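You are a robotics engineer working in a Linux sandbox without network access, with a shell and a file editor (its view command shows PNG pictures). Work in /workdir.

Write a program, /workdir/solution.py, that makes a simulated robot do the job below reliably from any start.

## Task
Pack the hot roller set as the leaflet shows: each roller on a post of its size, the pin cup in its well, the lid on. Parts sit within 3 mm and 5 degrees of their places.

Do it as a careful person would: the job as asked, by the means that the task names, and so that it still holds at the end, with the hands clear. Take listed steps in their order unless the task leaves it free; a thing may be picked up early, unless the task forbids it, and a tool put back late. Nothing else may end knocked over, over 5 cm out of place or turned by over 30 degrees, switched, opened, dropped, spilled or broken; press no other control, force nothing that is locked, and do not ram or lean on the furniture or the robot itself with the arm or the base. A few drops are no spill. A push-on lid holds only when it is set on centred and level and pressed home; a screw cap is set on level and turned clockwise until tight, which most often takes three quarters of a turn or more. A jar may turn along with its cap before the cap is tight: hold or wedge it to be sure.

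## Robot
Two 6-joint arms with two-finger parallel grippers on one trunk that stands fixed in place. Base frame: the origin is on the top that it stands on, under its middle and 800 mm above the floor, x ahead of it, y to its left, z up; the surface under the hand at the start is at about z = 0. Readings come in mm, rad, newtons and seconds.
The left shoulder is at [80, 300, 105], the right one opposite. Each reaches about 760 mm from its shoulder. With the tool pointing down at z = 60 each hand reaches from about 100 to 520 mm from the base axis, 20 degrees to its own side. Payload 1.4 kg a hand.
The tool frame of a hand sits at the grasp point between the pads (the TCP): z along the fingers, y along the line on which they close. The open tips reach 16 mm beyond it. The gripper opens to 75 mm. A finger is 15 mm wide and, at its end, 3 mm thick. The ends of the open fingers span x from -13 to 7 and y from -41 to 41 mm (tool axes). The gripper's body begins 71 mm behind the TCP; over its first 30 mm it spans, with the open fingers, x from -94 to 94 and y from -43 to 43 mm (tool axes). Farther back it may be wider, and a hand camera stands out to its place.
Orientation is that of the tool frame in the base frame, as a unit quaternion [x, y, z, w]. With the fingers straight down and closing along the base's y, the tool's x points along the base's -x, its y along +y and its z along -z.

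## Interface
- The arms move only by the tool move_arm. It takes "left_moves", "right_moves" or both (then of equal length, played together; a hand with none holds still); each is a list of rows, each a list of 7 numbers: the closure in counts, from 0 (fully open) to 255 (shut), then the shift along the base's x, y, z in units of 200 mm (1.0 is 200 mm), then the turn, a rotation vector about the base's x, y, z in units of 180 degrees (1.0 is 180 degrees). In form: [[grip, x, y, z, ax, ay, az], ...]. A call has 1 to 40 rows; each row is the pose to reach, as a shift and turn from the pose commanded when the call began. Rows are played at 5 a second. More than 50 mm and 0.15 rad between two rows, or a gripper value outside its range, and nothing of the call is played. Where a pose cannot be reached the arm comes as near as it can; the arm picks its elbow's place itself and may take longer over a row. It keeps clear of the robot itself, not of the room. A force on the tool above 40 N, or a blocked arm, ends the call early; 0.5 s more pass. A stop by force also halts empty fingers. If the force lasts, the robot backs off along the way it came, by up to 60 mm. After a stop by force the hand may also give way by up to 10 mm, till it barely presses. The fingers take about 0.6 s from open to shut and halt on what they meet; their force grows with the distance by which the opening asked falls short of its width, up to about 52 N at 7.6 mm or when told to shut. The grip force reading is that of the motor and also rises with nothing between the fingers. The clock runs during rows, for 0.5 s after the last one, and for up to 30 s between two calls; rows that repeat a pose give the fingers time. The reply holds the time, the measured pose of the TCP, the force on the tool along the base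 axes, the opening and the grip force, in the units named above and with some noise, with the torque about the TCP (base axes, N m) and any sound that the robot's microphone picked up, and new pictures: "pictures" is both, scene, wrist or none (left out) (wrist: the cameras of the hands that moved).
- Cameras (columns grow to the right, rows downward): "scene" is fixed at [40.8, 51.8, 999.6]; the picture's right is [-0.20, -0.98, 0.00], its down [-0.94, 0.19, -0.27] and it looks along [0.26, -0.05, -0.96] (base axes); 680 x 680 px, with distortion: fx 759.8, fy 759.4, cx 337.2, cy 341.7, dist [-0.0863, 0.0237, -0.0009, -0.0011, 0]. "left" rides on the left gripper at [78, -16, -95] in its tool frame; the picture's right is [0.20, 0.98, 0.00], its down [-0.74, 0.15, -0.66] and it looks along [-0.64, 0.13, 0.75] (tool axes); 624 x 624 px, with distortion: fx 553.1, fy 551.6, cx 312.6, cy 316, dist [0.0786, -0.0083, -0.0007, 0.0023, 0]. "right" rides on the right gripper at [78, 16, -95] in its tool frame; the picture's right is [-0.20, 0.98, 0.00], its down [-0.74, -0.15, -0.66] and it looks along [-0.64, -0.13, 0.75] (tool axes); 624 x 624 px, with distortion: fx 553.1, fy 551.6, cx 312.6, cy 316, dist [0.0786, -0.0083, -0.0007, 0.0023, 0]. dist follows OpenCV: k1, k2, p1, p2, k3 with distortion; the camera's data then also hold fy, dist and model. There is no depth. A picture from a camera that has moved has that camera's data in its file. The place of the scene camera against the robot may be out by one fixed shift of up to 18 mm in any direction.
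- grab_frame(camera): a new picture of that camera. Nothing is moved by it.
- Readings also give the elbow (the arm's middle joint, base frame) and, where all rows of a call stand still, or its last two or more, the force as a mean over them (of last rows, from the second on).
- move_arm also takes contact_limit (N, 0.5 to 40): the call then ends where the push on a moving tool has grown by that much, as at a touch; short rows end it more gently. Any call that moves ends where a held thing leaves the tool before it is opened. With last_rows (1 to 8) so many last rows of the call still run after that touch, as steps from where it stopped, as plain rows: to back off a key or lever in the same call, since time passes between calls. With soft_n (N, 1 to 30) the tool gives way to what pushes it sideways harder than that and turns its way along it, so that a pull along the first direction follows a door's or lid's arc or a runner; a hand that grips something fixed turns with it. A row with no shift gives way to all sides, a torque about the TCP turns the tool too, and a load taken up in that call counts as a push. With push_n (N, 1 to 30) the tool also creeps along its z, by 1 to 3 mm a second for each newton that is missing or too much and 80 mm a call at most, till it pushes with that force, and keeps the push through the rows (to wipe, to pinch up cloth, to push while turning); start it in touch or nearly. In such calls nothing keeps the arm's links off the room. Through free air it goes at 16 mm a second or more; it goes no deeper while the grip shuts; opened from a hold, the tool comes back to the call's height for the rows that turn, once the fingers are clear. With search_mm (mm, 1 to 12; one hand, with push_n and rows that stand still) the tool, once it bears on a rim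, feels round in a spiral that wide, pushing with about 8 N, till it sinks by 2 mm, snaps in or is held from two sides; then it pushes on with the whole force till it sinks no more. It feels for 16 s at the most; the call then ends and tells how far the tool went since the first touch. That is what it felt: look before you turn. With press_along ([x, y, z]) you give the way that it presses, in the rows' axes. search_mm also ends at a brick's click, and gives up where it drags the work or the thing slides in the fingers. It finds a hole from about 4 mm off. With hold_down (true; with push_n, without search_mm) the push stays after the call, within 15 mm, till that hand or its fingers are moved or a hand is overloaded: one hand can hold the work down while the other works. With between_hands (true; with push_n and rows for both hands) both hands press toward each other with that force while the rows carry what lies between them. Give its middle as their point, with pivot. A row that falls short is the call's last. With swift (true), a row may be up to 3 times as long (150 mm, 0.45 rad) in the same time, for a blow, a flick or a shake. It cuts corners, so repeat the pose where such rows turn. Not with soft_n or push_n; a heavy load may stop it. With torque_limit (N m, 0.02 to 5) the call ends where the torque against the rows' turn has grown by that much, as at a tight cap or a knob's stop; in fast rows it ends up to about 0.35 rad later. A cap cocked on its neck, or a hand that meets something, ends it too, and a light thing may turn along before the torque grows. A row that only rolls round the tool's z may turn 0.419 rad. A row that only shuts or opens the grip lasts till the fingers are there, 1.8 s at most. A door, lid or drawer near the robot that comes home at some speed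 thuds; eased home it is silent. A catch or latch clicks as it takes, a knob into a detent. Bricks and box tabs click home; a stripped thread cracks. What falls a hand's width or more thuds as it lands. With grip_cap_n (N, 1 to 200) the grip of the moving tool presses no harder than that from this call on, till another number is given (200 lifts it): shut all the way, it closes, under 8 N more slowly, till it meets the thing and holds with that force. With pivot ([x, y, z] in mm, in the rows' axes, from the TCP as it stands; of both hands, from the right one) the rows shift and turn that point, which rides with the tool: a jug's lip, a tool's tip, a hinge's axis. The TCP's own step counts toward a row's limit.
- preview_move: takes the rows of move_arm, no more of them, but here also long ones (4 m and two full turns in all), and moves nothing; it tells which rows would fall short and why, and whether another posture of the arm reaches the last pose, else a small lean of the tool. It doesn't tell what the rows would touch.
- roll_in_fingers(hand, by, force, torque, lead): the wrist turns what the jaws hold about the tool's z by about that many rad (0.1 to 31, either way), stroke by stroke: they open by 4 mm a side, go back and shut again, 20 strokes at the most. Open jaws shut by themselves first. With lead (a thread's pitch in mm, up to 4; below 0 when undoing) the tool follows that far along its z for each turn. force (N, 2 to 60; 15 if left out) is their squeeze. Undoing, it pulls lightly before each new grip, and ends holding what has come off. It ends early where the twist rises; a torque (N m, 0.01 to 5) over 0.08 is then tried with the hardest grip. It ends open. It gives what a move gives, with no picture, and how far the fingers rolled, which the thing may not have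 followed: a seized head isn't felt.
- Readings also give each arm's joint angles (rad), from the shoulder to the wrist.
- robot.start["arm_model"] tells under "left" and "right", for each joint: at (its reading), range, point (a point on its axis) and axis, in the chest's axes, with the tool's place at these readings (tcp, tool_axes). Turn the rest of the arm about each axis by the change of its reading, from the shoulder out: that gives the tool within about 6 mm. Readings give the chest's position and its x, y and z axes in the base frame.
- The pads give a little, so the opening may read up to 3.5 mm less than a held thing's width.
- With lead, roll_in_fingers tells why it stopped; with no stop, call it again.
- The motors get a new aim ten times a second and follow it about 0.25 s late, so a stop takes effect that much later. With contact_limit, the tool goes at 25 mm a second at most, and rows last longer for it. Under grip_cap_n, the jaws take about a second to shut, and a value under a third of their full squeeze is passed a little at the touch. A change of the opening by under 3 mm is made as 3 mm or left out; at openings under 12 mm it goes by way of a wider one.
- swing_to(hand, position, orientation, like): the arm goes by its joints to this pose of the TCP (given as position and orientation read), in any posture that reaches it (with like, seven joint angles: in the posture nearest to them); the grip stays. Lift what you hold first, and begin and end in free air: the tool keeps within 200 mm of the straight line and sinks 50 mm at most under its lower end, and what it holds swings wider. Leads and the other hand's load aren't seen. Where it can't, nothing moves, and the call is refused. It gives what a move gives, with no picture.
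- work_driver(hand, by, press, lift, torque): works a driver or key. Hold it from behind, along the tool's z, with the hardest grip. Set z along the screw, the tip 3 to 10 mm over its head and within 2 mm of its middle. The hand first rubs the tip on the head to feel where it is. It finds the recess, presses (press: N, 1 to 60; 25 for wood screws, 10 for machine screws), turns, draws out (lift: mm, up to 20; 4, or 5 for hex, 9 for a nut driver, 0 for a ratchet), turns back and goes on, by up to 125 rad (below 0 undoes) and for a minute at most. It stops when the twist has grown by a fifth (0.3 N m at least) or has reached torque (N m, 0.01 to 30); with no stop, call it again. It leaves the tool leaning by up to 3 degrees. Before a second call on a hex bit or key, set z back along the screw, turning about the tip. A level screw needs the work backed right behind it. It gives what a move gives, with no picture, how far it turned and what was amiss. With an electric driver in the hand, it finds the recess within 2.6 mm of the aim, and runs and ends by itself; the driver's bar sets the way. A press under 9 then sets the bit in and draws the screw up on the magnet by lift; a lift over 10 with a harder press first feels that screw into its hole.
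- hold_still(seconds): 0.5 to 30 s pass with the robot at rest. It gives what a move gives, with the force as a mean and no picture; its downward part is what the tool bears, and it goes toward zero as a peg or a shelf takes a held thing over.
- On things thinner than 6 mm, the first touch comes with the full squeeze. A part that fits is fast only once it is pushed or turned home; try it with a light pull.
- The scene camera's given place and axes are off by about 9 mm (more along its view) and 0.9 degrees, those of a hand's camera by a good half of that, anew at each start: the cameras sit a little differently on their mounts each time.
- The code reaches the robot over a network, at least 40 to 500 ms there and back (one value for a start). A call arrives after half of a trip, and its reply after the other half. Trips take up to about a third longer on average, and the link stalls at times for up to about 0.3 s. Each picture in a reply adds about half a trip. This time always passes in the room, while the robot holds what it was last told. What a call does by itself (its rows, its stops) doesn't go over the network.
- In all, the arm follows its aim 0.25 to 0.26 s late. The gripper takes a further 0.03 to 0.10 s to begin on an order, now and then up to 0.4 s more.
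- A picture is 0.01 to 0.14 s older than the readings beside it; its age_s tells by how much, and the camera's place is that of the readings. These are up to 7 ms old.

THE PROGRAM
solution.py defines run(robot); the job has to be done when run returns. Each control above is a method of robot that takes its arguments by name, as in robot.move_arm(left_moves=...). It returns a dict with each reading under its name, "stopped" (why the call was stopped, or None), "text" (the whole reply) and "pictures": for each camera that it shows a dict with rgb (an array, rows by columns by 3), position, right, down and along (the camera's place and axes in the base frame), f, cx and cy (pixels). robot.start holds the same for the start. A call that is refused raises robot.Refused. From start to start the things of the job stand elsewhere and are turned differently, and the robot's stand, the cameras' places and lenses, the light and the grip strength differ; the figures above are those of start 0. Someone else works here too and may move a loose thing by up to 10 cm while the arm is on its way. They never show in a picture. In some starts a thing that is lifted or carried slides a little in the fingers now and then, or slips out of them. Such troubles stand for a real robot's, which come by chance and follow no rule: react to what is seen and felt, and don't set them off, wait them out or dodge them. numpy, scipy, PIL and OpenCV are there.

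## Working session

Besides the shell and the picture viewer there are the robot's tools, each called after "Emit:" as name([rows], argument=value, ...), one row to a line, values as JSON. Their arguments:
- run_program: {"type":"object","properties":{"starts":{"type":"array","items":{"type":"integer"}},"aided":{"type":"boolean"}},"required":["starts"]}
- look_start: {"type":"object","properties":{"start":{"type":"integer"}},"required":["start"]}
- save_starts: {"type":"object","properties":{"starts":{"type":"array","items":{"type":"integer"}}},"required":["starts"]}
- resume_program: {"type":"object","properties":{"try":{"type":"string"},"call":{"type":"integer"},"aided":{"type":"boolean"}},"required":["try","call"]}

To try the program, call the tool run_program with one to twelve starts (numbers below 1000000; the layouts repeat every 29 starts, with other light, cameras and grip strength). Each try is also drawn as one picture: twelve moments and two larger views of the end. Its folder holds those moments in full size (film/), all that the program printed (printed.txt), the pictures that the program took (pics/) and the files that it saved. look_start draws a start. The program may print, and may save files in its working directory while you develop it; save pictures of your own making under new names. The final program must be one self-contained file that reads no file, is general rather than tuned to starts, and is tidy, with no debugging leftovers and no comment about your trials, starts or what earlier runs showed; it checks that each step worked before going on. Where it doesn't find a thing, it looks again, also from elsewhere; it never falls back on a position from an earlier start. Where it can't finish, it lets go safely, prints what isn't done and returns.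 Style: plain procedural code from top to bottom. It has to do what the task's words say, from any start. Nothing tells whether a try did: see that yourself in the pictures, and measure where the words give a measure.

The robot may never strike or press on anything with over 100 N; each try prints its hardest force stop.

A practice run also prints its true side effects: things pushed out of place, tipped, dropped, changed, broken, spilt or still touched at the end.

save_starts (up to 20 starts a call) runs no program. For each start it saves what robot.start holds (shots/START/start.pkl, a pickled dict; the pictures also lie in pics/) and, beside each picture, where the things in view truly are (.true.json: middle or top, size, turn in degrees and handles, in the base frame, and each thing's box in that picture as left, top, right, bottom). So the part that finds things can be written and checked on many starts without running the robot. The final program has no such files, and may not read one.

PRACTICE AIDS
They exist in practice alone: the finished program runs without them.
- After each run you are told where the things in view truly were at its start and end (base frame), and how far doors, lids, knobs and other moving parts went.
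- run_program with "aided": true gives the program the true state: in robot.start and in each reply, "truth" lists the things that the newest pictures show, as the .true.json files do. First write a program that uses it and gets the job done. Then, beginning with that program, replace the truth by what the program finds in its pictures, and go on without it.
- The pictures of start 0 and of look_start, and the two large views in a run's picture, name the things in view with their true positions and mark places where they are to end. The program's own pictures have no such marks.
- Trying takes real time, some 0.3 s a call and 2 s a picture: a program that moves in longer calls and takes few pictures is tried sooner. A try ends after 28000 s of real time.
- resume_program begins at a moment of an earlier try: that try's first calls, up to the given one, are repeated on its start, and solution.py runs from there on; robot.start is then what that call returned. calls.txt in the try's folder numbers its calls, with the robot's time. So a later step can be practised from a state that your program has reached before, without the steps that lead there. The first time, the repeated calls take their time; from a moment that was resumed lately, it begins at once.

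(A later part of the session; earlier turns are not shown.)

View /tmp/m1.png

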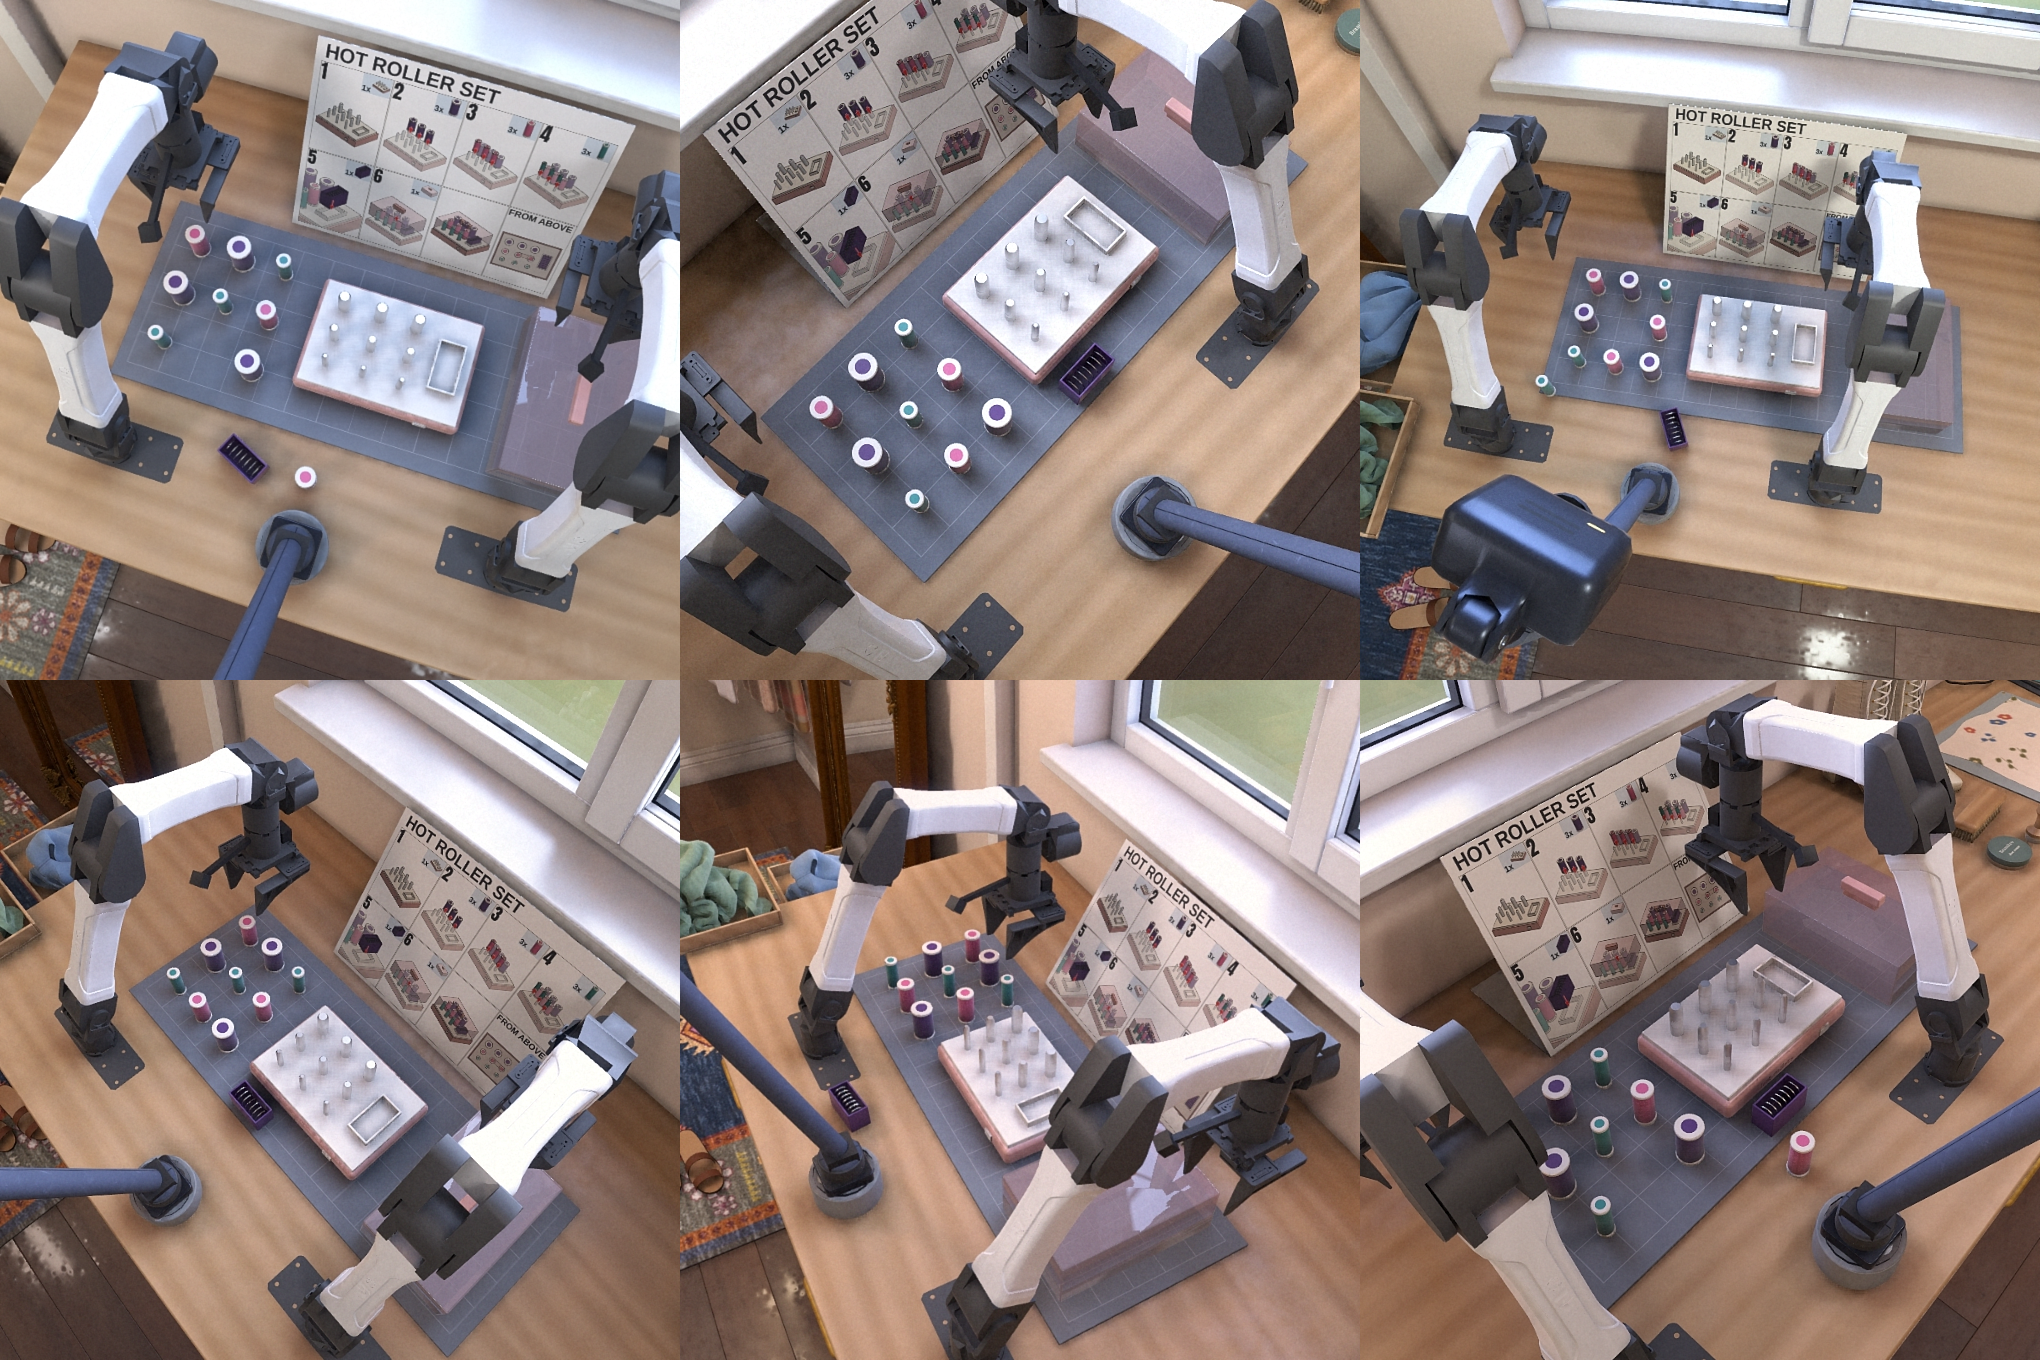

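```bash
cd /workdir; python3 -c "
from PIL import Image
W=Image.new('RGB',(1500,1000))
W.paste(Image.open('shots/0/pics/000_scene.png').crop((170,0,545,250)).resize((1500,1000),Image.LANCZOS),(0,0))
W.save('/tmp/a.png')
"
```

```text
(no output)
```

View /tmp/a.png

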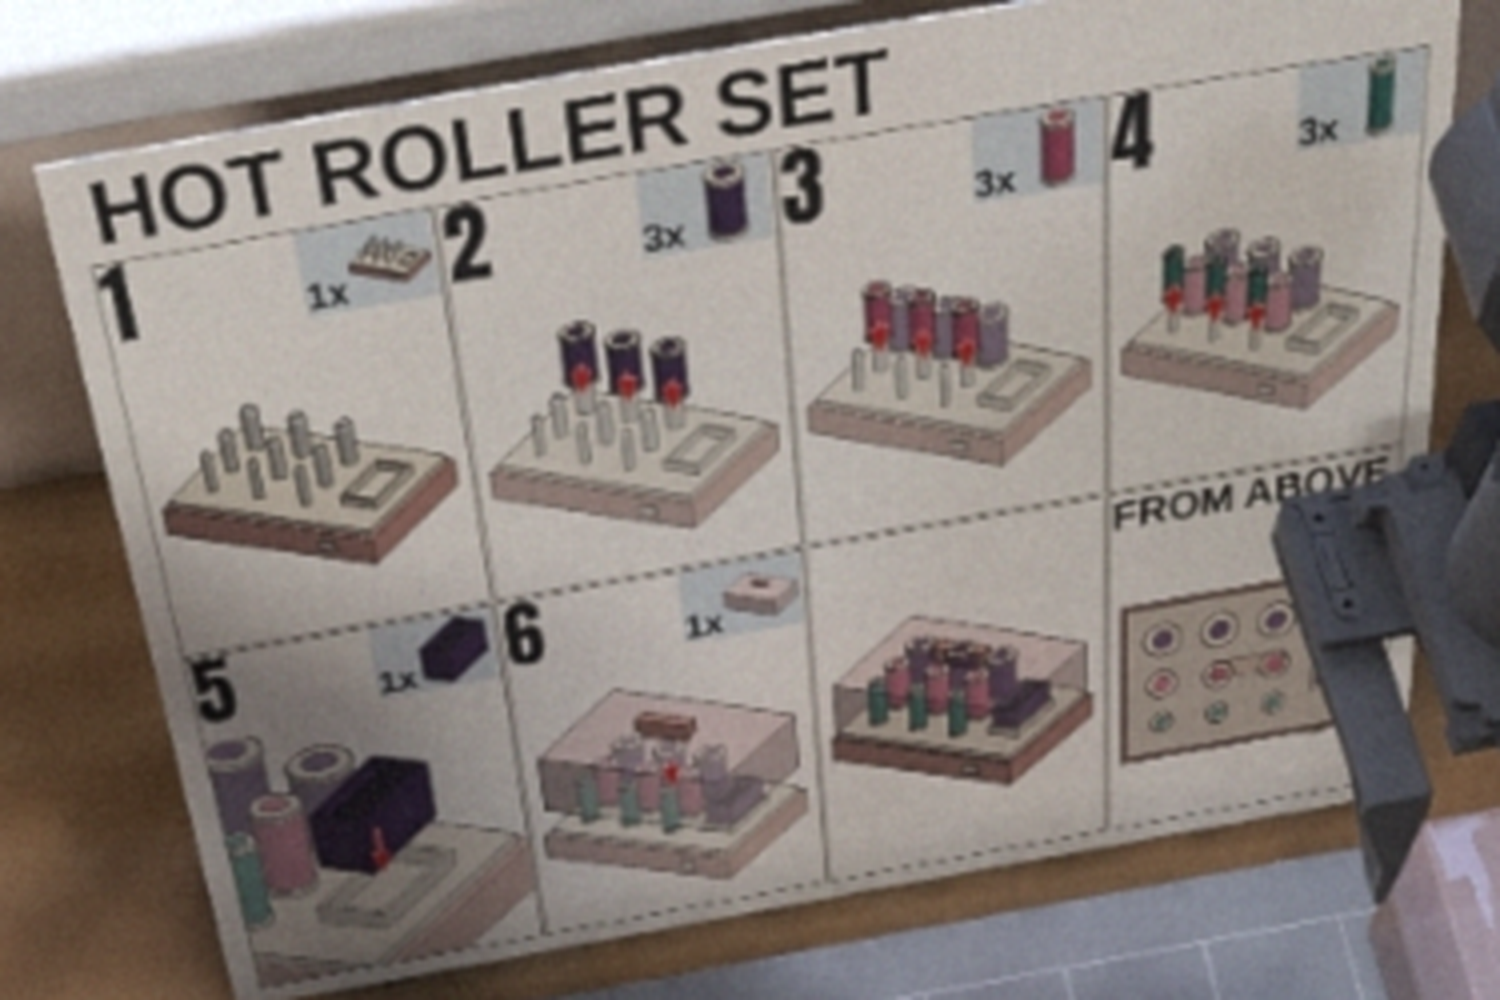

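```bash
mkdir -p /workdir/dev; cd /workdir/dev; cat > kin.py <<'EOF'
import numpy as np, pickle
from scipy.spatial.transform import Rotation as Rot
J=[0,1,3,4,5,6]
def rot(v): return Rot.from_rotvec(v).as_matrix()
def fk(m,q,chest=np.array([0,0,105.])):
    R=np.eye(3); t=np.zeros(3); ax=[];pt=[]
    for j in J:
        a=np.array(m['axis'][j]); a=a/np.linalg.norm(a); p=np.array(m['point'][j])
        ax.append(R@a); pt.append(R@p+t+chest)
        Rj=rot(a*(q[j]-m['at'][j]))
        t=t+R@(p-Rj@p); R=R@Rj
    return R@np.array(m['tcp'])+t+chest, R@np.array(m['tool_axes']).T, np.array(ax),np.array(pt)
def ik(m,p,R,q0=None,it=60):
    q=np.array(m['at'] if q0 is None else q0,float)
    rg=np.array(m['range'])
    for i in range(it):
        P,Q,ax,pt=fk(m,q)
        e=np.r_[p-P,200*Rot.from_matrix(R@Q.T).as_rotvec()]
        if np.linalg.norm(e)<0.1: break
        Jm=np.vstack([np.cross(ax,P-pt).T,200*ax.T])
        dq=np.linalg.solve(Jm.T@Jm+100*np.eye(6),Jm.T@e)
        dq*=min(1,0.4/np.abs(dq).max())
        q[J]+=dq; q=np.clip(q,rg[:,0],rg[:,1])
    return q,np.linalg.norm(e)
def tool(az,pitch):
    return rot([0,0,az])@rot([0,-pitch,0])@np.diag([-1.,1,-1])
if __name__=='__main__':
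    s=pickle.load(open('../shots/0/start.pkl','rb'))
    m=s['arm_model']['left']
    print(fk(m,s['left_joint angles'])[:2])
    for pitch in (-45,-30,-15,0,10,20,25,30,35,45):
        print('pitch',pitch)
        for z in (15,55,100,160,180,220):
            ok=[]
            for r in range(60,760,10):
                q,e=ik(m,np.array([60+r,300,z]),tool(0,np.radians(pitch)))
                if e<0.5: ok.append(r)
            print('   z',z,(min(ok),max(ok),len(ok)) if ok else None,end='')
        print()
EOF
python3 kin.py
```

```text
(array([396.31242633, 295.42644046, 112.87358597]), array([[-9.99824353e-01, -1.91742237e-04, -1.95055387e-02],
       [ 5.69970444e-08,  1.00000039e+00, -6.68423572e-03],
       [ 1.95008520e-02, -6.69896652e-03, -9.99824122e-01]]))
pitch -45
   z 15 (60, 210, 16)   z 55 (60, 160, 11)   z 100 None   z 160 None   z 180 None   z 220 None
pitch -30
   z 15 (60, 290, 24)   z 55 (60, 250, 20)   z 100 (60, 140, 9)   z 160 None   z 180 None   z 220 None
pitch -15
   z 15 (60, 380, 33)   z 55 (60, 350, 30)   z 100 (60, 290, 24)   z 160 None   z 180 None   z 220 None
pitch 0
   z 15 (60, 460, 41)   z 55 (60, 440, 39)   z 100 (60, 410, 36)   z 160 (130, 320, 20)   z 180 (210, 240, 4)   z 220 None
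pitch 10
   z 15 (60, 510, 46)   z 55 (60, 490, 44)   z 100 (60, 470, 42)   z 160 (90, 410, 33)   z 180 (120, 390, 28)   z 220 None
pitch 20
   z 15 (60, 550, 50)   z 55 (60, 540, 49)   z 100 (60, 520, 47)   z 160 (70, 480, 42)   z 180 (90, 460, 38)   z 220 (140, 410, 28)
pitch 25
   z 15 (60, 570, 52)   z 55 (60, 560, 51)   z 100 (60, 540, 49)   z 160 (60, 500, 45)   z 180 (80, 490, 42)   z 220 (120, 450, 34)
pitch 30
   z 15 (60, 590, 54)   z 55 (60, 580, 53)   z 100 (60, 560, 51)   z 160 (60, 530, 48)   z 180 (70, 510, 45)   z 220 (100, 480, 39)
pitch 35
   z 15 (80, 620, 55)   z 55 (60, 600, 55)   z 100 (60, 590, 54)   z 160 (60, 550, 50)   z 180 (60, 540, 49)   z 220 (80, 510, 44)
pitch 45
   z 15 (130, 660, 54)   z 55 (110, 650, 55)   z 100 (70, 630, 57)   z 160 (60, 600, 55)   z 180 (60, 590, 54)   z 220 (60, 560, 51)
```

```bash
cd /workdir; cat > dev/base.py <<'EOF'
import numpy as np, pickle
from scipy.spatial.transform import Rotation as Rot
LOG=[]
def rot(v): return Rot.from_rotvec(v).as_matrix()
def tool(az,pitch,roll=0):
    return rot([0,0,np.radians(az)])@rot([0,-np.radians(pitch),0])@rot([np.radians(roll),0,0])@np.diag([-1.,1,-1])
S={'grip':{'left':0,'right':0}}
def pose(h):
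    r=S['r']; return np.array(r[h+'_position'],float),Rot.from_quat(r[h+'_orientation']).as_matrix()
def keep(r,tag):
    S['r']=r
    d={k:v for k,v in r.items() if k!='pictures'}
    d['pictures']={c:dict(p) for c,p in (r.get('pictures') or {}).items()}
    d['tag']=tag; LOG.append(d)
    return r
def go(robot,h,p,R=None,grip=None,step=30,pictures=None,hold=1,tag='',**kw):
    p0,R0=pose(h)
    d=np.array(p,float)-p0; w=np.zeros(3) if R is None else Rot.from_matrix(R@R0.T).as_rotvec()
    return rel(robot,h,d,w,grip,step,pictures,hold,tag,**kw)
def rel(robot,h,d,w=(0,0,0),grip=None,step=30,pictures=None,hold=1,tag='',**kw):
    d=np.array(d,float); w=np.array(w,float)
    if grip is not None: S['grip'][h]=grip
    n=int(max(1,np.ceil(np.linalg.norm(d)/step),np.ceil(np.linalg.norm(w)/0.12)))
    rows=[[S['grip'][h],*(d*k/n/200),*(w*k/n/np.pi)] for k in range(1,n+1)]
    rows+=[rows[-1]]*hold
    a={h+'_moves':[[float(x) for x in r] for r in rows]}
    if pictures: a['pictures']=pictures
    r=keep(robot.move_arm(**a,**kw),tag)
    p0,R0=pose(h)
    print(tag,h,'d',d.round(1),'->',p0,'F',r[h+'_force'],'w',r[h+'_gripper_width'],'t',r['time_s'],'stop',r['stopped'])
    return r
def aim(h,p,pitch,daz=0):
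    b=np.array([60,300 if h=='left' else -300])
    return tool(np.degrees(np.arctan2(p[1]-b[1],p[0]-b[0]))+daz,pitch)
def dump():
    pickle.dump(LOG,open('log.pkl','wb'))
EOF
cat > dev/e1.py <<'EOF'
def run(robot):
    keep(robot.start,'start')
    try:
        print([a for a in dir(robot) if not a.startswith('_')])
        for h,p,pi,daz in [('right',(300,-300,170),15,0),('right',(300,-150,180),15,0),('right',(320,-110,135),5,0),('right',(300,-160,120),25,0),('right',(260,-170,130),0,40),('right',(290,-330,175),10,0),('right',(250,-400,200),20,0),
                        ('left',(300,200,170),15,0),('left',(300,0,170),20,0),('left',(290,-40,125),20,0),('left',(200,-20,110),0,0),('left',(300,100,170),15,0)]:
            r=go(robot,h,p,aim(h,p,pi,daz),pictures='wrist',tag=str(p))
        print(r['text']); print(r.keys()); print(r.get('truth'))
        r=robot.grab_frame(camera='scene'); print(r.keys(), r['text'])
        r=robot.preview_move(left_moves=[[0,1.5,0,0,0,0,0]]); print(r)
    finally:
        dump()
EOF
cat dev/base.py dev/e1.py > solution.py
```

```text
(no output)
```

Emit:
run_program(starts=[0], aided=true)

```text
start 0: the program ran to its end; ended at 27 s after 14 calls; force stops 0; side effects: none; picture: runs/003_start0/film.png
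truly, at the start (base frame, mm): roller case middle [303.0, -100.0, 52.0], turned -90.0 degrees; large hair roller middle [223.0, 90.0, 36.0], turned -90.0 degrees; large hair roller middle [303.0, 230.0, 36.0], turned -90.0 degrees; large hair roller middle [383.0, 160.0, 36.0], turned -90.0 degrees; medium hair roller middle [223.0, 160.0, 36.0], turned -90.0 degrees; medium hair roller middle [303.0, 90.0, 36.0], turned -90.0 degrees; medium hair roller middle [383.0, 230.0, 36.0], turned -90.0 degrees; small hair roller middle [223.0, 230.0, 36.0], turned -90.0 degrees; small hair roller middle [383.0, 90.0, 36.0], turned -90.0 degrees; small hair roller middle [303.0, 160.0, 36.0], turned -90.0 degrees; pin cup middle [181.0, -30.0, 25.0], turned -180.0 degrees; clear roller lid middle [303.0, -365.0, 58.0], turned -180.0 degrees; grey work mat middle [303.0, -100.0, 3.0], turned -90.0 degrees; roller leaflet middle [567.0, -100.0, 133.0], turned -90.0 degrees
truly, at the end (base frame, mm): roller case middle [303.0, -100.0, 52.0], turned -90.0 degrees; large hair roller middle [223.0, 90.0, 36.0], turned -90.0 degrees; large hair roller middle [303.0, 230.0, 36.0], turned -90.0 degrees; large hair roller middle [383.0, 160.0, 36.0], turned -90.0 degrees; medium hair roller middle [223.0, 160.0, 36.0], turned -90.0 degrees; medium hair roller middle [303.0, 90.0, 36.0], turned -90.0 degrees; small hair roller middle [223.0, 230.0, 36.0], turned -90.0 degrees; small hair roller middle [383.0, 90.0, 36.0], turned -90.0 degrees; small hair roller middle [303.0, 160.0, 36.0], turned -90.0 degrees; pin cup middle [181.0, -30.0, 25.0], turned -180.0 degrees; clear roller lid middle [303.0, -365.0, 58.0], turned -180.0 degrees; grey work mat middle [303.0, -100.0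, 3.0], turned -90.0 degrees; roller leaflet middle [567.0, -100.0, 133.0], turned -90.0 degrees; boot lace end middle [544.0, -711.0, 181.0]; shoe brush middle [325.0, -800.0, 20.0], turned -85.0 degrees
.035, -0.506, 0.087] rad about the base axes)', 'left hand would fall short': 'row 1 (row 1: joint 4 at its end (1 is at the shoulder); short by 150.0 mm and 0.0 rad; no clear posture reaches the last pose from here; it does with the tool turned by [0.035, -0.506, 0.087] rad about the base axes)', 'truth': [{'name': 'roller case', 'centre': [303.0, -100.0, 52.0], 'size': [250.0, 170.0, 94.0], 'yaw': -90.0, 'tilt': 0, 'foot_top_z': [5.0, 99.0]}, {'name': 'large hair roller', 'centre': [223.0, 90.0, 36.0], 'size': [36.0, 36.0, 62.0], 'yaw': -90.0, 'tilt': 0, 'foot_top_z': [5.0, 67.0]}, {'name': 'large hair roller', 'centre': [303.0, 230.0, 36.0], 'size': [36.0, 36.0, 62.0], 'yaw': -90.0, 'tilt': 0, 'foot_top_z': [5.0, 67.0]}, {'name': 'large hair roller', 'centre': [383.0, 160.0, 36.0], 'size': [36.0, 36.0, 62.0], 'yaw': -90.0, 'tilt': 0, 'foot_top_z': [5.0, 67.0]}, {'name': 'medium hair roller', 'centre': [223.0, 160.0, 36.0], 'size': [29.0, 29.0, 62.0], 'yaw': -90.0, 'tilt': 0, 'foot_top_z': [5.0, 67.0]}, {'name': 'medium hair roller', 'centre': [303.0, 90.0, 36.0], 'size': [29.0, 29.0, 62.0], 'yaw': -90.0, 'tilt': 0, 'foot_top_z': [5.0, 67.0]}, {'name': 'small hair roller', 'centre': [223.0, 230.0, 36.0], 'size': [22.0, 22.0, 62.0], 'yaw': -90.0, 'tilt': 0, 'foot_top_z': [5.0, 67.0]}, {'name': 'small hair roller', 'centre': [383.0, 90.0, 36.0], 'size': [22.0, 22.0, 62.0], 'yaw': -90.0, 'tilt': 0, 'foot_top_z': [5.0, 67.0]}, {'name': 'small hair roller', 'centre': [303.0, 160.0, 36.0], 'size': [22.0, 22.0, 62.0], 'yaw': -90.0, 'tilt': 0, 'foot_top_z': [5.0, 67.0]}, {'name':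 'pin cup', 'centre': [181.0, -30.0, 25.0], 'size': [34.0, 68.0, 40.0], 'yaw': -180.0, 'tilt': 0, 'foot_top_z': [5.0, 45.0]}, {'name': 'clear roller lid', 'centre': [303.0, -365.0, 58.0], 'size': [245.0, 165.0, 106.0], 'yaw': -180.0, 'tilt': 0, 'foot_top_z': [5.0, 111.0]}, {'name': 'grey work mat', 'centre': [303.0, -100.0, 3.0], 'size': [790.0, 300.0, 5.0], 'yaw': -90.0, 'tilt': 0, 'foot_top_z': [0.0, 5.0]}, {'name': 'roller leaflet', 'centre': [567.0, -100.0, 133.0], 'size': [420.0, 193.0, 265.0], 'yaw': -90.0, 'tilt': 0, 'foot_top_z': [0.0, 265.0]}, {'name': 'boot lace end', 'centre': [544.0, -711.0, 181.0], 'corners': [[545.0, -725.0, 234.0], [544.0, -707.0, 197.0], [544.0, -707.0, 205.0], [545.0, -725.0, 234.0]], 'top_z': 234.0}, {'name': 'shoe brush', 'centre': [325.0, -800.0, 20.0], 'size': [150.0, 46.0, 40.0], 'yaw': -85.0, 'tilt': 0, 'foot_top_z': [0.0, 40.0]}], 'pictures': {}}
```

```bash
cd /workdir; ls runs/003_start0 runs/003_start0/pics; cut -c1-260 runs/003_start0/printed.txt | head -60; cat runs/003_start0/calls.txt | cut -c1-150| head -5; head -c 600 runs/003_start0/pics/*003*true.json
cat > dev/mont.py <<'EOF'
import sys,glob
from PIL import Image, ImageDraw
def mont(files,out,cols=3,size=624):
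    rows=(len(files)+cols-1)//cols
    W=Image.new('RGB',(size*cols,size*rows))
    for j,f in enumerate(files):
        im=Image.open(f).convert('RGB').resize((size,size),Image.LANCZOS)
        ImageDraw.Draw(im).text((4,4),f.split('/')[-1],fill=(255,255,0))
        W.paste(im,((j%cols)*size,(j//cols)*size))
    W.save(out)
if __name__=='__main__':
    mont(sys.argv[4:],sys.argv[1],int(sys.argv[2]),int(sys.argv[3]))
EOF
python3 dev/mont.py /tmp/a.png 4 500 $(ls runs/003_start0/pics/*.png | grep -v 000_ | grep -v scene)
```

```text
runs/003_start0:
calls.txt
film
film.png
log.pkl
pics
printed.txt
solution.py

runs/003_start0/pics:
000_left.json
000_left.png
000_right.json
000_right.png
000_scene.json
000_scene.png
001_right.json
001_right.png
002_right.json
002_right.png
003_right.json
003_right.png
005_right.json
005_right.png
006_right.json
006_right.png
007_right.json
007_right.png
009_right.json
009_right.png
010_left.json
010_left.png
011_left.json
011_left.png
013_left.json
013_left.png
014_left.json
014_left.png
015_left.json
015_left.png
017_scene.json
017_scene.png
['Refused', 'start']
(300, -300, 170) right d [-96.8  -4.9  50.8] -> [ 302.5 -297.2  169.2] F [3.1, 0.9, 1.7] w 75.0 t 1.7 stop None
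(300, -150, 180) right d [ -2.5 147.2  10.8] -> [ 296.9 -153.1  182.6] F [-1.0, -1.3, -1.8] w 75.0 t 3.8 stop None
(320, -110, 135) right d [ 23.1  43.1 -47.6] -> [ 320.8 -110.1  133.6] F [-2.5, -3.4, -1.3] w 75.0 t 5.5 stop None
(300, -160, 120) right d [-20.8 -49.9 -13.6] -> [ 299.8 -157.8  120. ] F [1.0, 0.6, 1.3] w 75.0 t 7.5 stop None
(260, -170, 130) right d [-39.8 -12.2  10. ] -> [ 259.1 -171.4  128.2] F [-1.4, -0.7, -1.4] w 75.0 t 10.2 stop None
(290, -330, 175) right d [  30.9 -158.6   46.8] -> [ 290.4 -330.5  174.8] F [-1.9, 1.3, -2.1] w 75.0 t 13.7 stop None
(250, -400, 200) right d [-40.4 -69.5  25.2] -> [ 250.6 -399.8  203.2] F [1.8, 0.9, 1.4] w 75.0 t 15.7 stop None
(300, 200, 170) left d [-96.  -95.4  57.2] -> [301.5 199.5 168.2] F [2.9, -0.1, 1.2] w 75.0 t 17.8 stop None
(300, 0, 170) left d [  -1.5 -199.5    1.8] -> [296.8   6.1 171.6] F [-1.5, 2.9, -2.0] w 75.0 t 20.4 stop None
(290, -40, 125) left d [ -6.8 -46.1 -46.6] -> [293.2 -43.2 130.8] F [-0.4, 1.3, 1.0] w 75.0 t 22.1 stop None
(200, -20, 110) left d [-93.2  23.2 -20.8] -> [228.7 -25.9 110.5] F [5.4, 4.1, 0.8] w 75.0 t 24.1 stop None
(300, 100, 170) left d [ 71.3 125.9  59.5] -> [272.8 101.7 163. ] F [2.6, -1.8, 1.0] w 75.0 t 26.4 stop None
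time_s: 26.4
left_position: [272.8, 101.7, 163.0]
left_orientation: [0.349, 0.932, -0.067, 0.07]
left_force: [2.6, -1.8, 1.0]
left_ft_torque: [0.04, -0.04, 0.0]
left_gripper_width: 75.0
left_finger_force: 0.0
left_joint angles: [0.707, 0.084, 0.0, 1.573, 1.307, 1.494, -0.003]
left_elbow: [92.0, 273.0, 368.0]
right_position: [250.6, -399.4, 202.7]
right_orientation: [0.239, 0.956, -0.041, 0.166]
right_force: [1.7, -0.6, 0.6]
right_ft_torque: [-0.04, 0.03, 0.01]
right_gripper_width: 75.0
right_finger_force: 0.0
right_joint angles: [-0.48, -0.312, 0.0, 1.77, 1.34, 1.574, 0.009]
right_elbow: [5.7, -271.9, 356.1]
left joints allow a turn about the tool's z of: [2.094, -2.094]
chest position: [0.1, -0.0, 105.0]
chest axes: [[1.0, 0.0, 0.0], [0.0, 1.0, 0.0], [0.0, 0.0, 1.0]]
dict_keys(['stopped', 'text', 'time_s', 'left_position', 'left_orientation', 'left_force', 'left_ft_torque', 'left_gripper_width', 'left_finger_force', 'left_joint angles', 'left_elbow', 'right_position', 'right_orientation', 'right_force', 'right_ft_torque', 
[{'name': 'roller case', 'centre': [303.0, -100.0, 52.0], 'size': [250.0, 170.0, 94.0], 'yaw': -90.0, 'tilt': 0, 'foot_top_z': [5.0, 99.0]}, {'name': 'large hair roller', 'centre': [223.0, 90.0, 36.0], 'size': [36.0, 36.0, 62.0], 'yaw': -90.0, 'tilt': 0, 'foot
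dict_keys(['stopped', 'text', 'taken', 'truth', 'pictures']) taken
{'stopped': None, 'text': 'left hand would fall short: row 1 (row 1: joint 4 at its end (1 is at the shoulder); short by 150.0 mm and 0.0 rad; no clear posture reaches the last pose from here; it does with the tool turned by [0.035, -0.506, 0.087] rad about th
1 1.7 s move_arm
2 3.8 s move_arm
3 5.5 s move_arm
4 7.5 s move_arm
5 10.2 s move_armhead: cannot open 'runs/003_start0/pics/*003*true.json' for reading: No such file or directory
```

View /tmp/a.png

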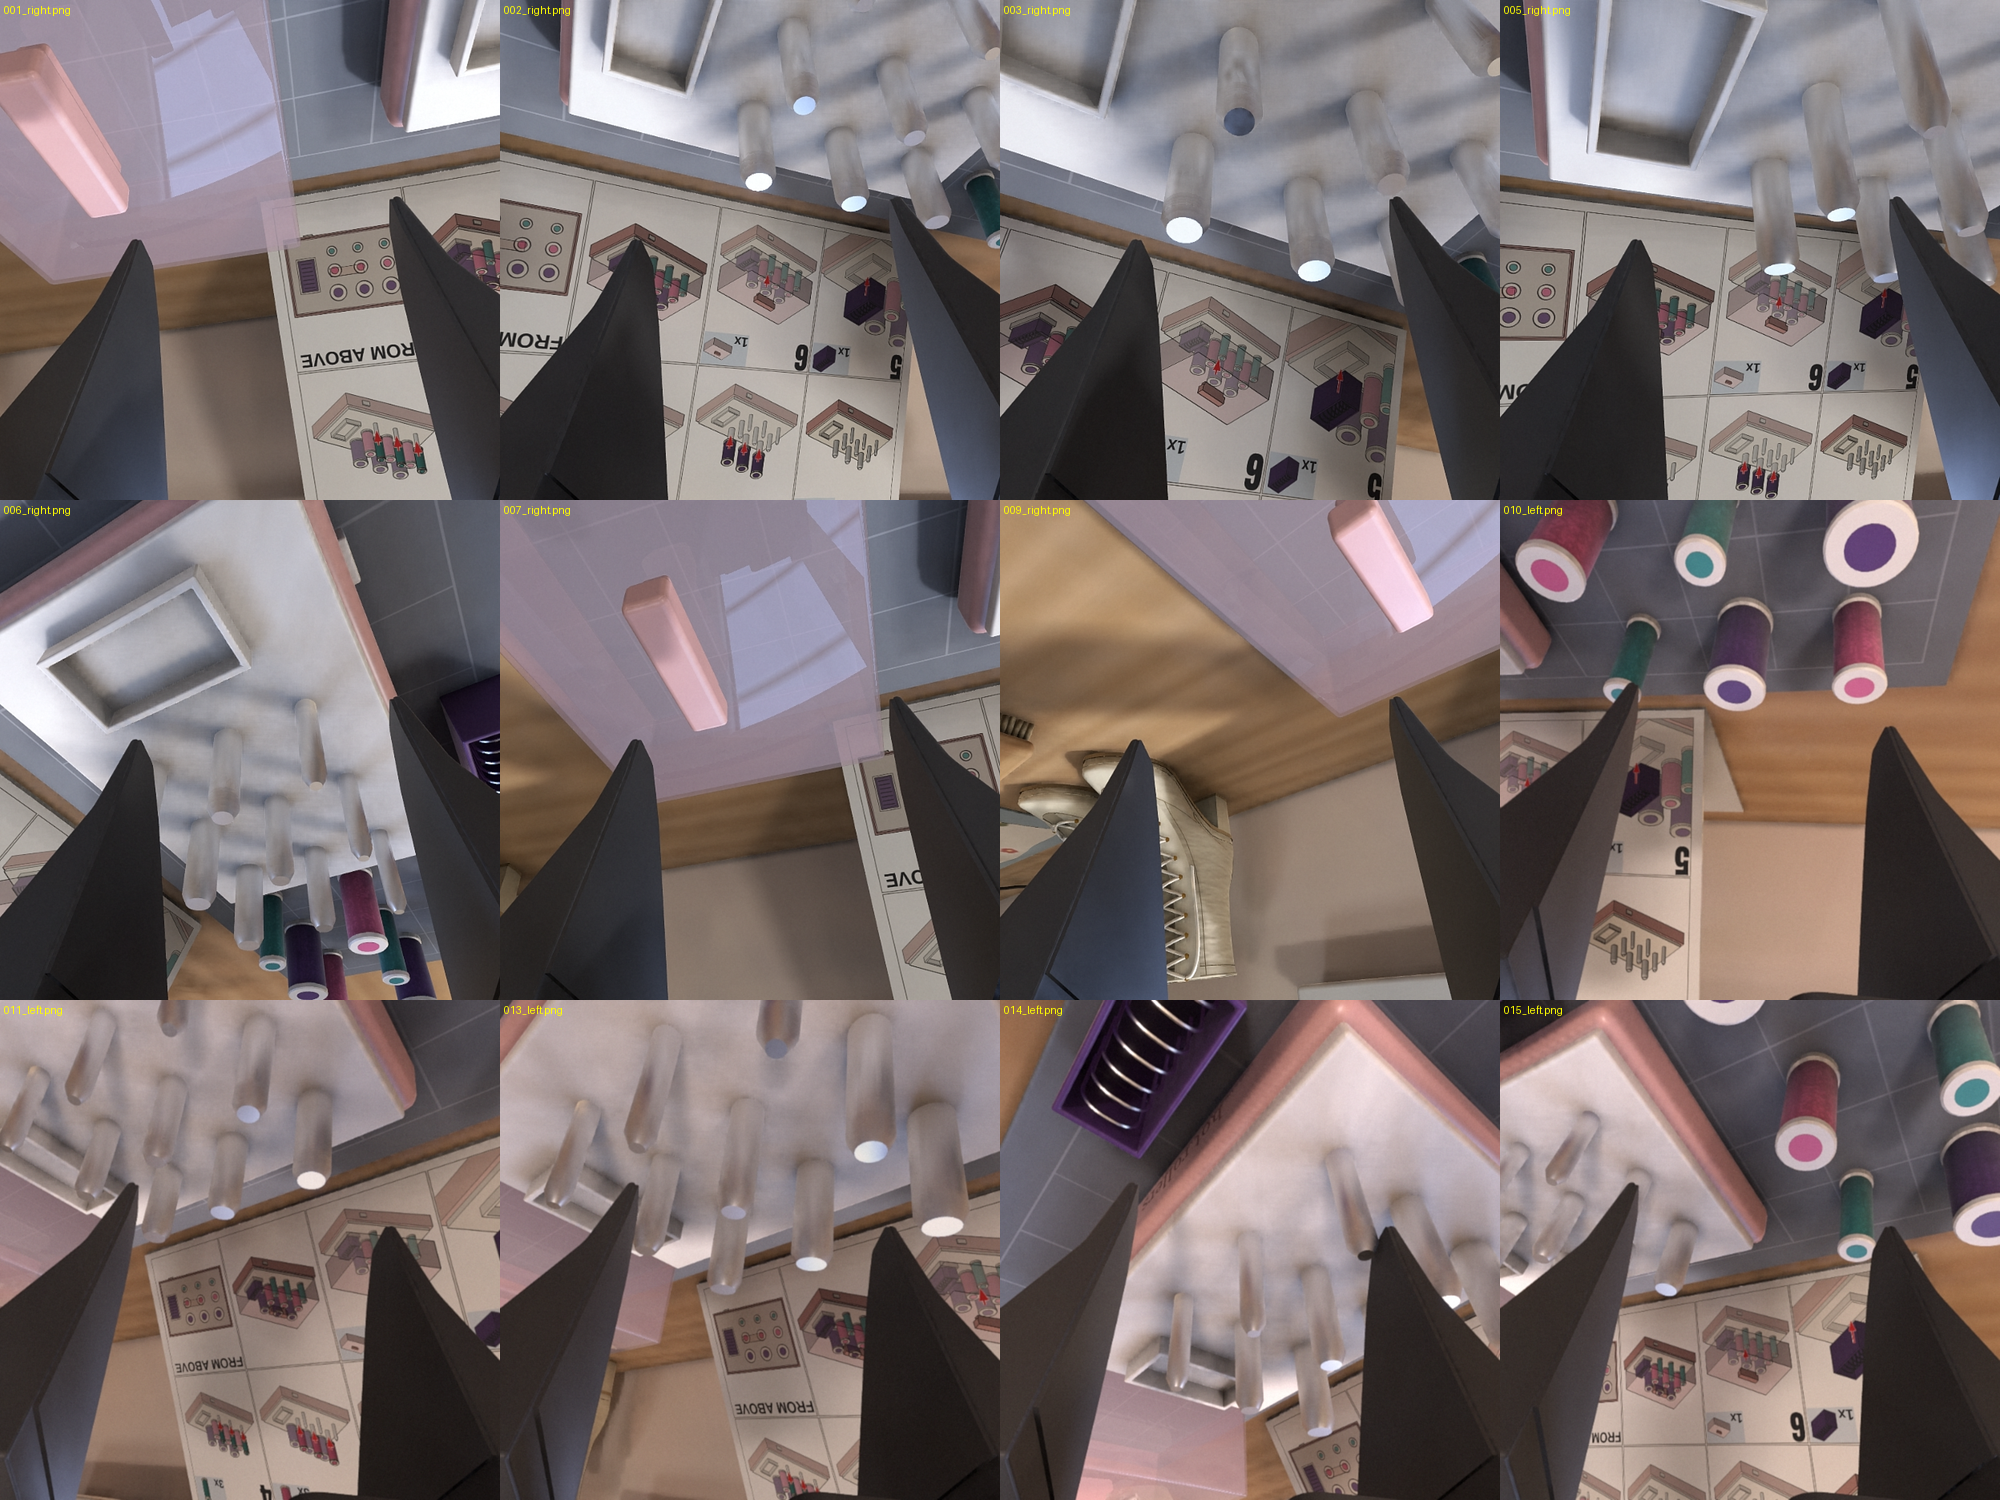

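```bash
cd /workdir; python3 dev/mont.py /tmp/a.png 2 936 runs/003_start0/pics/{003_right,006_right,014_left,010_left}.png
```

```text
(no output)
```

View /tmp/a.png

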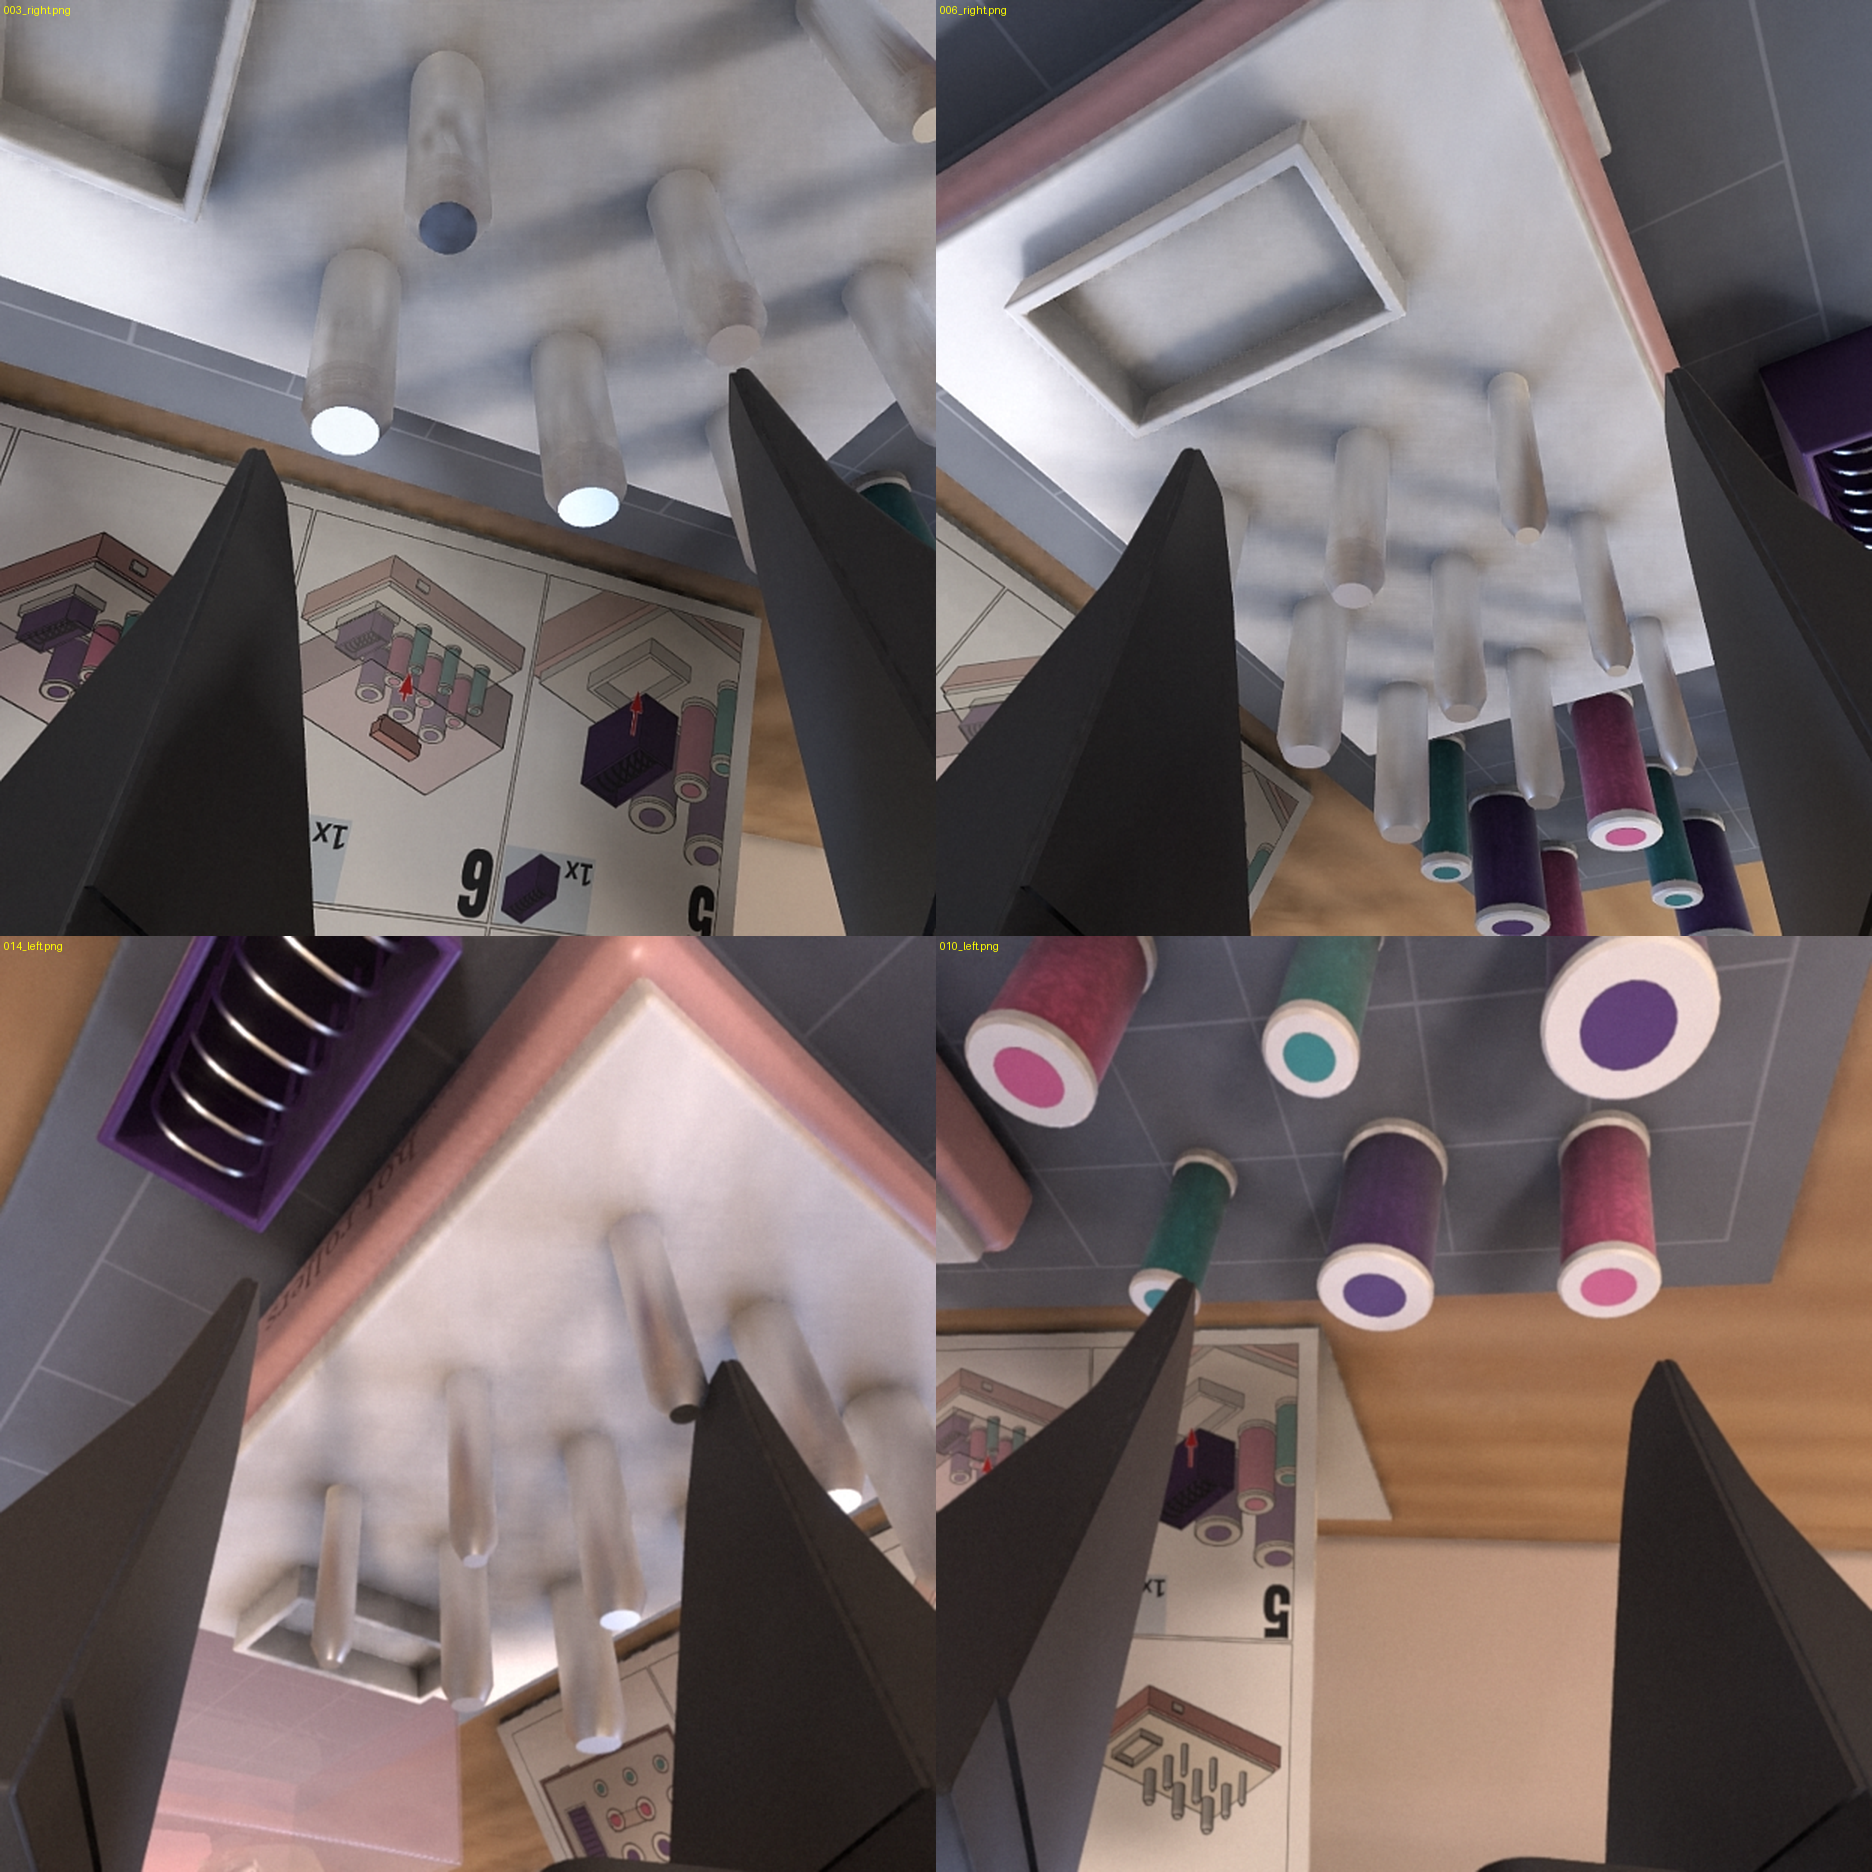

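```bash
cd /workdir; cat > dev/e2.py <<'EOF'
def run(robot):
    keep(robot.start,'start')
    try:
        tr=robot.start['truth']
        case=np.array([t for t in tr if t['name']=='roller case'][0]['centre'])
        rng=np.random.default_rng(int(robot.start['pictures']['scene']['f']*10))
        for h in ('right','left'):
            sg=1 if h=='left' else -1
            p0,_=pose(h)
            go(robot,h,(300,300*sg,190),aim(h,(300,300*sg),15),pictures='wrist',tag='up')
            n=0
            while n<26:
                p=np.array([rng.uniform(150,370),rng.uniform(-250,280),rng.uniform(135,210)])
                if h=='right' and p[1]<case[1]-120: p[2]=max(p[2],150)
                if h=='left' and p[1]<case[1]-120: continue
                pi=rng.uniform(0,30); R=aim(h,p,pi,rng.uniform(-35,35))
                m=robot.start['arm_model'][h]
                q,e=ik(m,p,R)
                if e>0.5 or q[4]>1.45 or q[3]<0.45: continue
                cam=p+R@np.array([78,0,-95]); d=R@np.array([-.85,0,.52+.5]); hit=cam+d*(cam[2]-30)/-d[2]
                if hit[0]>440 or hit[0]<200 or hit[1]>case[1]+340 or hit[1]<case[1]-120: continue
                if np.linalg.norm(p-pose(h)[0])>250: continue
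                go(robot,h,p,R,pictures='wrist',tag='view'); n+=1
            p=pose(h)[0]
            go(robot,h,(p[0],p[1],180),aim(h,p,25),tag='up')
            go(robot,h,(200,480*sg,190),aim(h,(200,480*sg),15),pictures='both',tag='park')
            for g in (85,170,255,0):
                rel(robot,h,(0,0,0),grip=g,pictures='wrist',tag='fingers',hold=3)
    finally:
        dump()
EOF
(cat dev/base.py; sed -n '/^J=/p;/^def fk/,/^    return q,np/p' dev/kin.py; cat dev/e2.py) > solution.py
```

```text
(no output)
```

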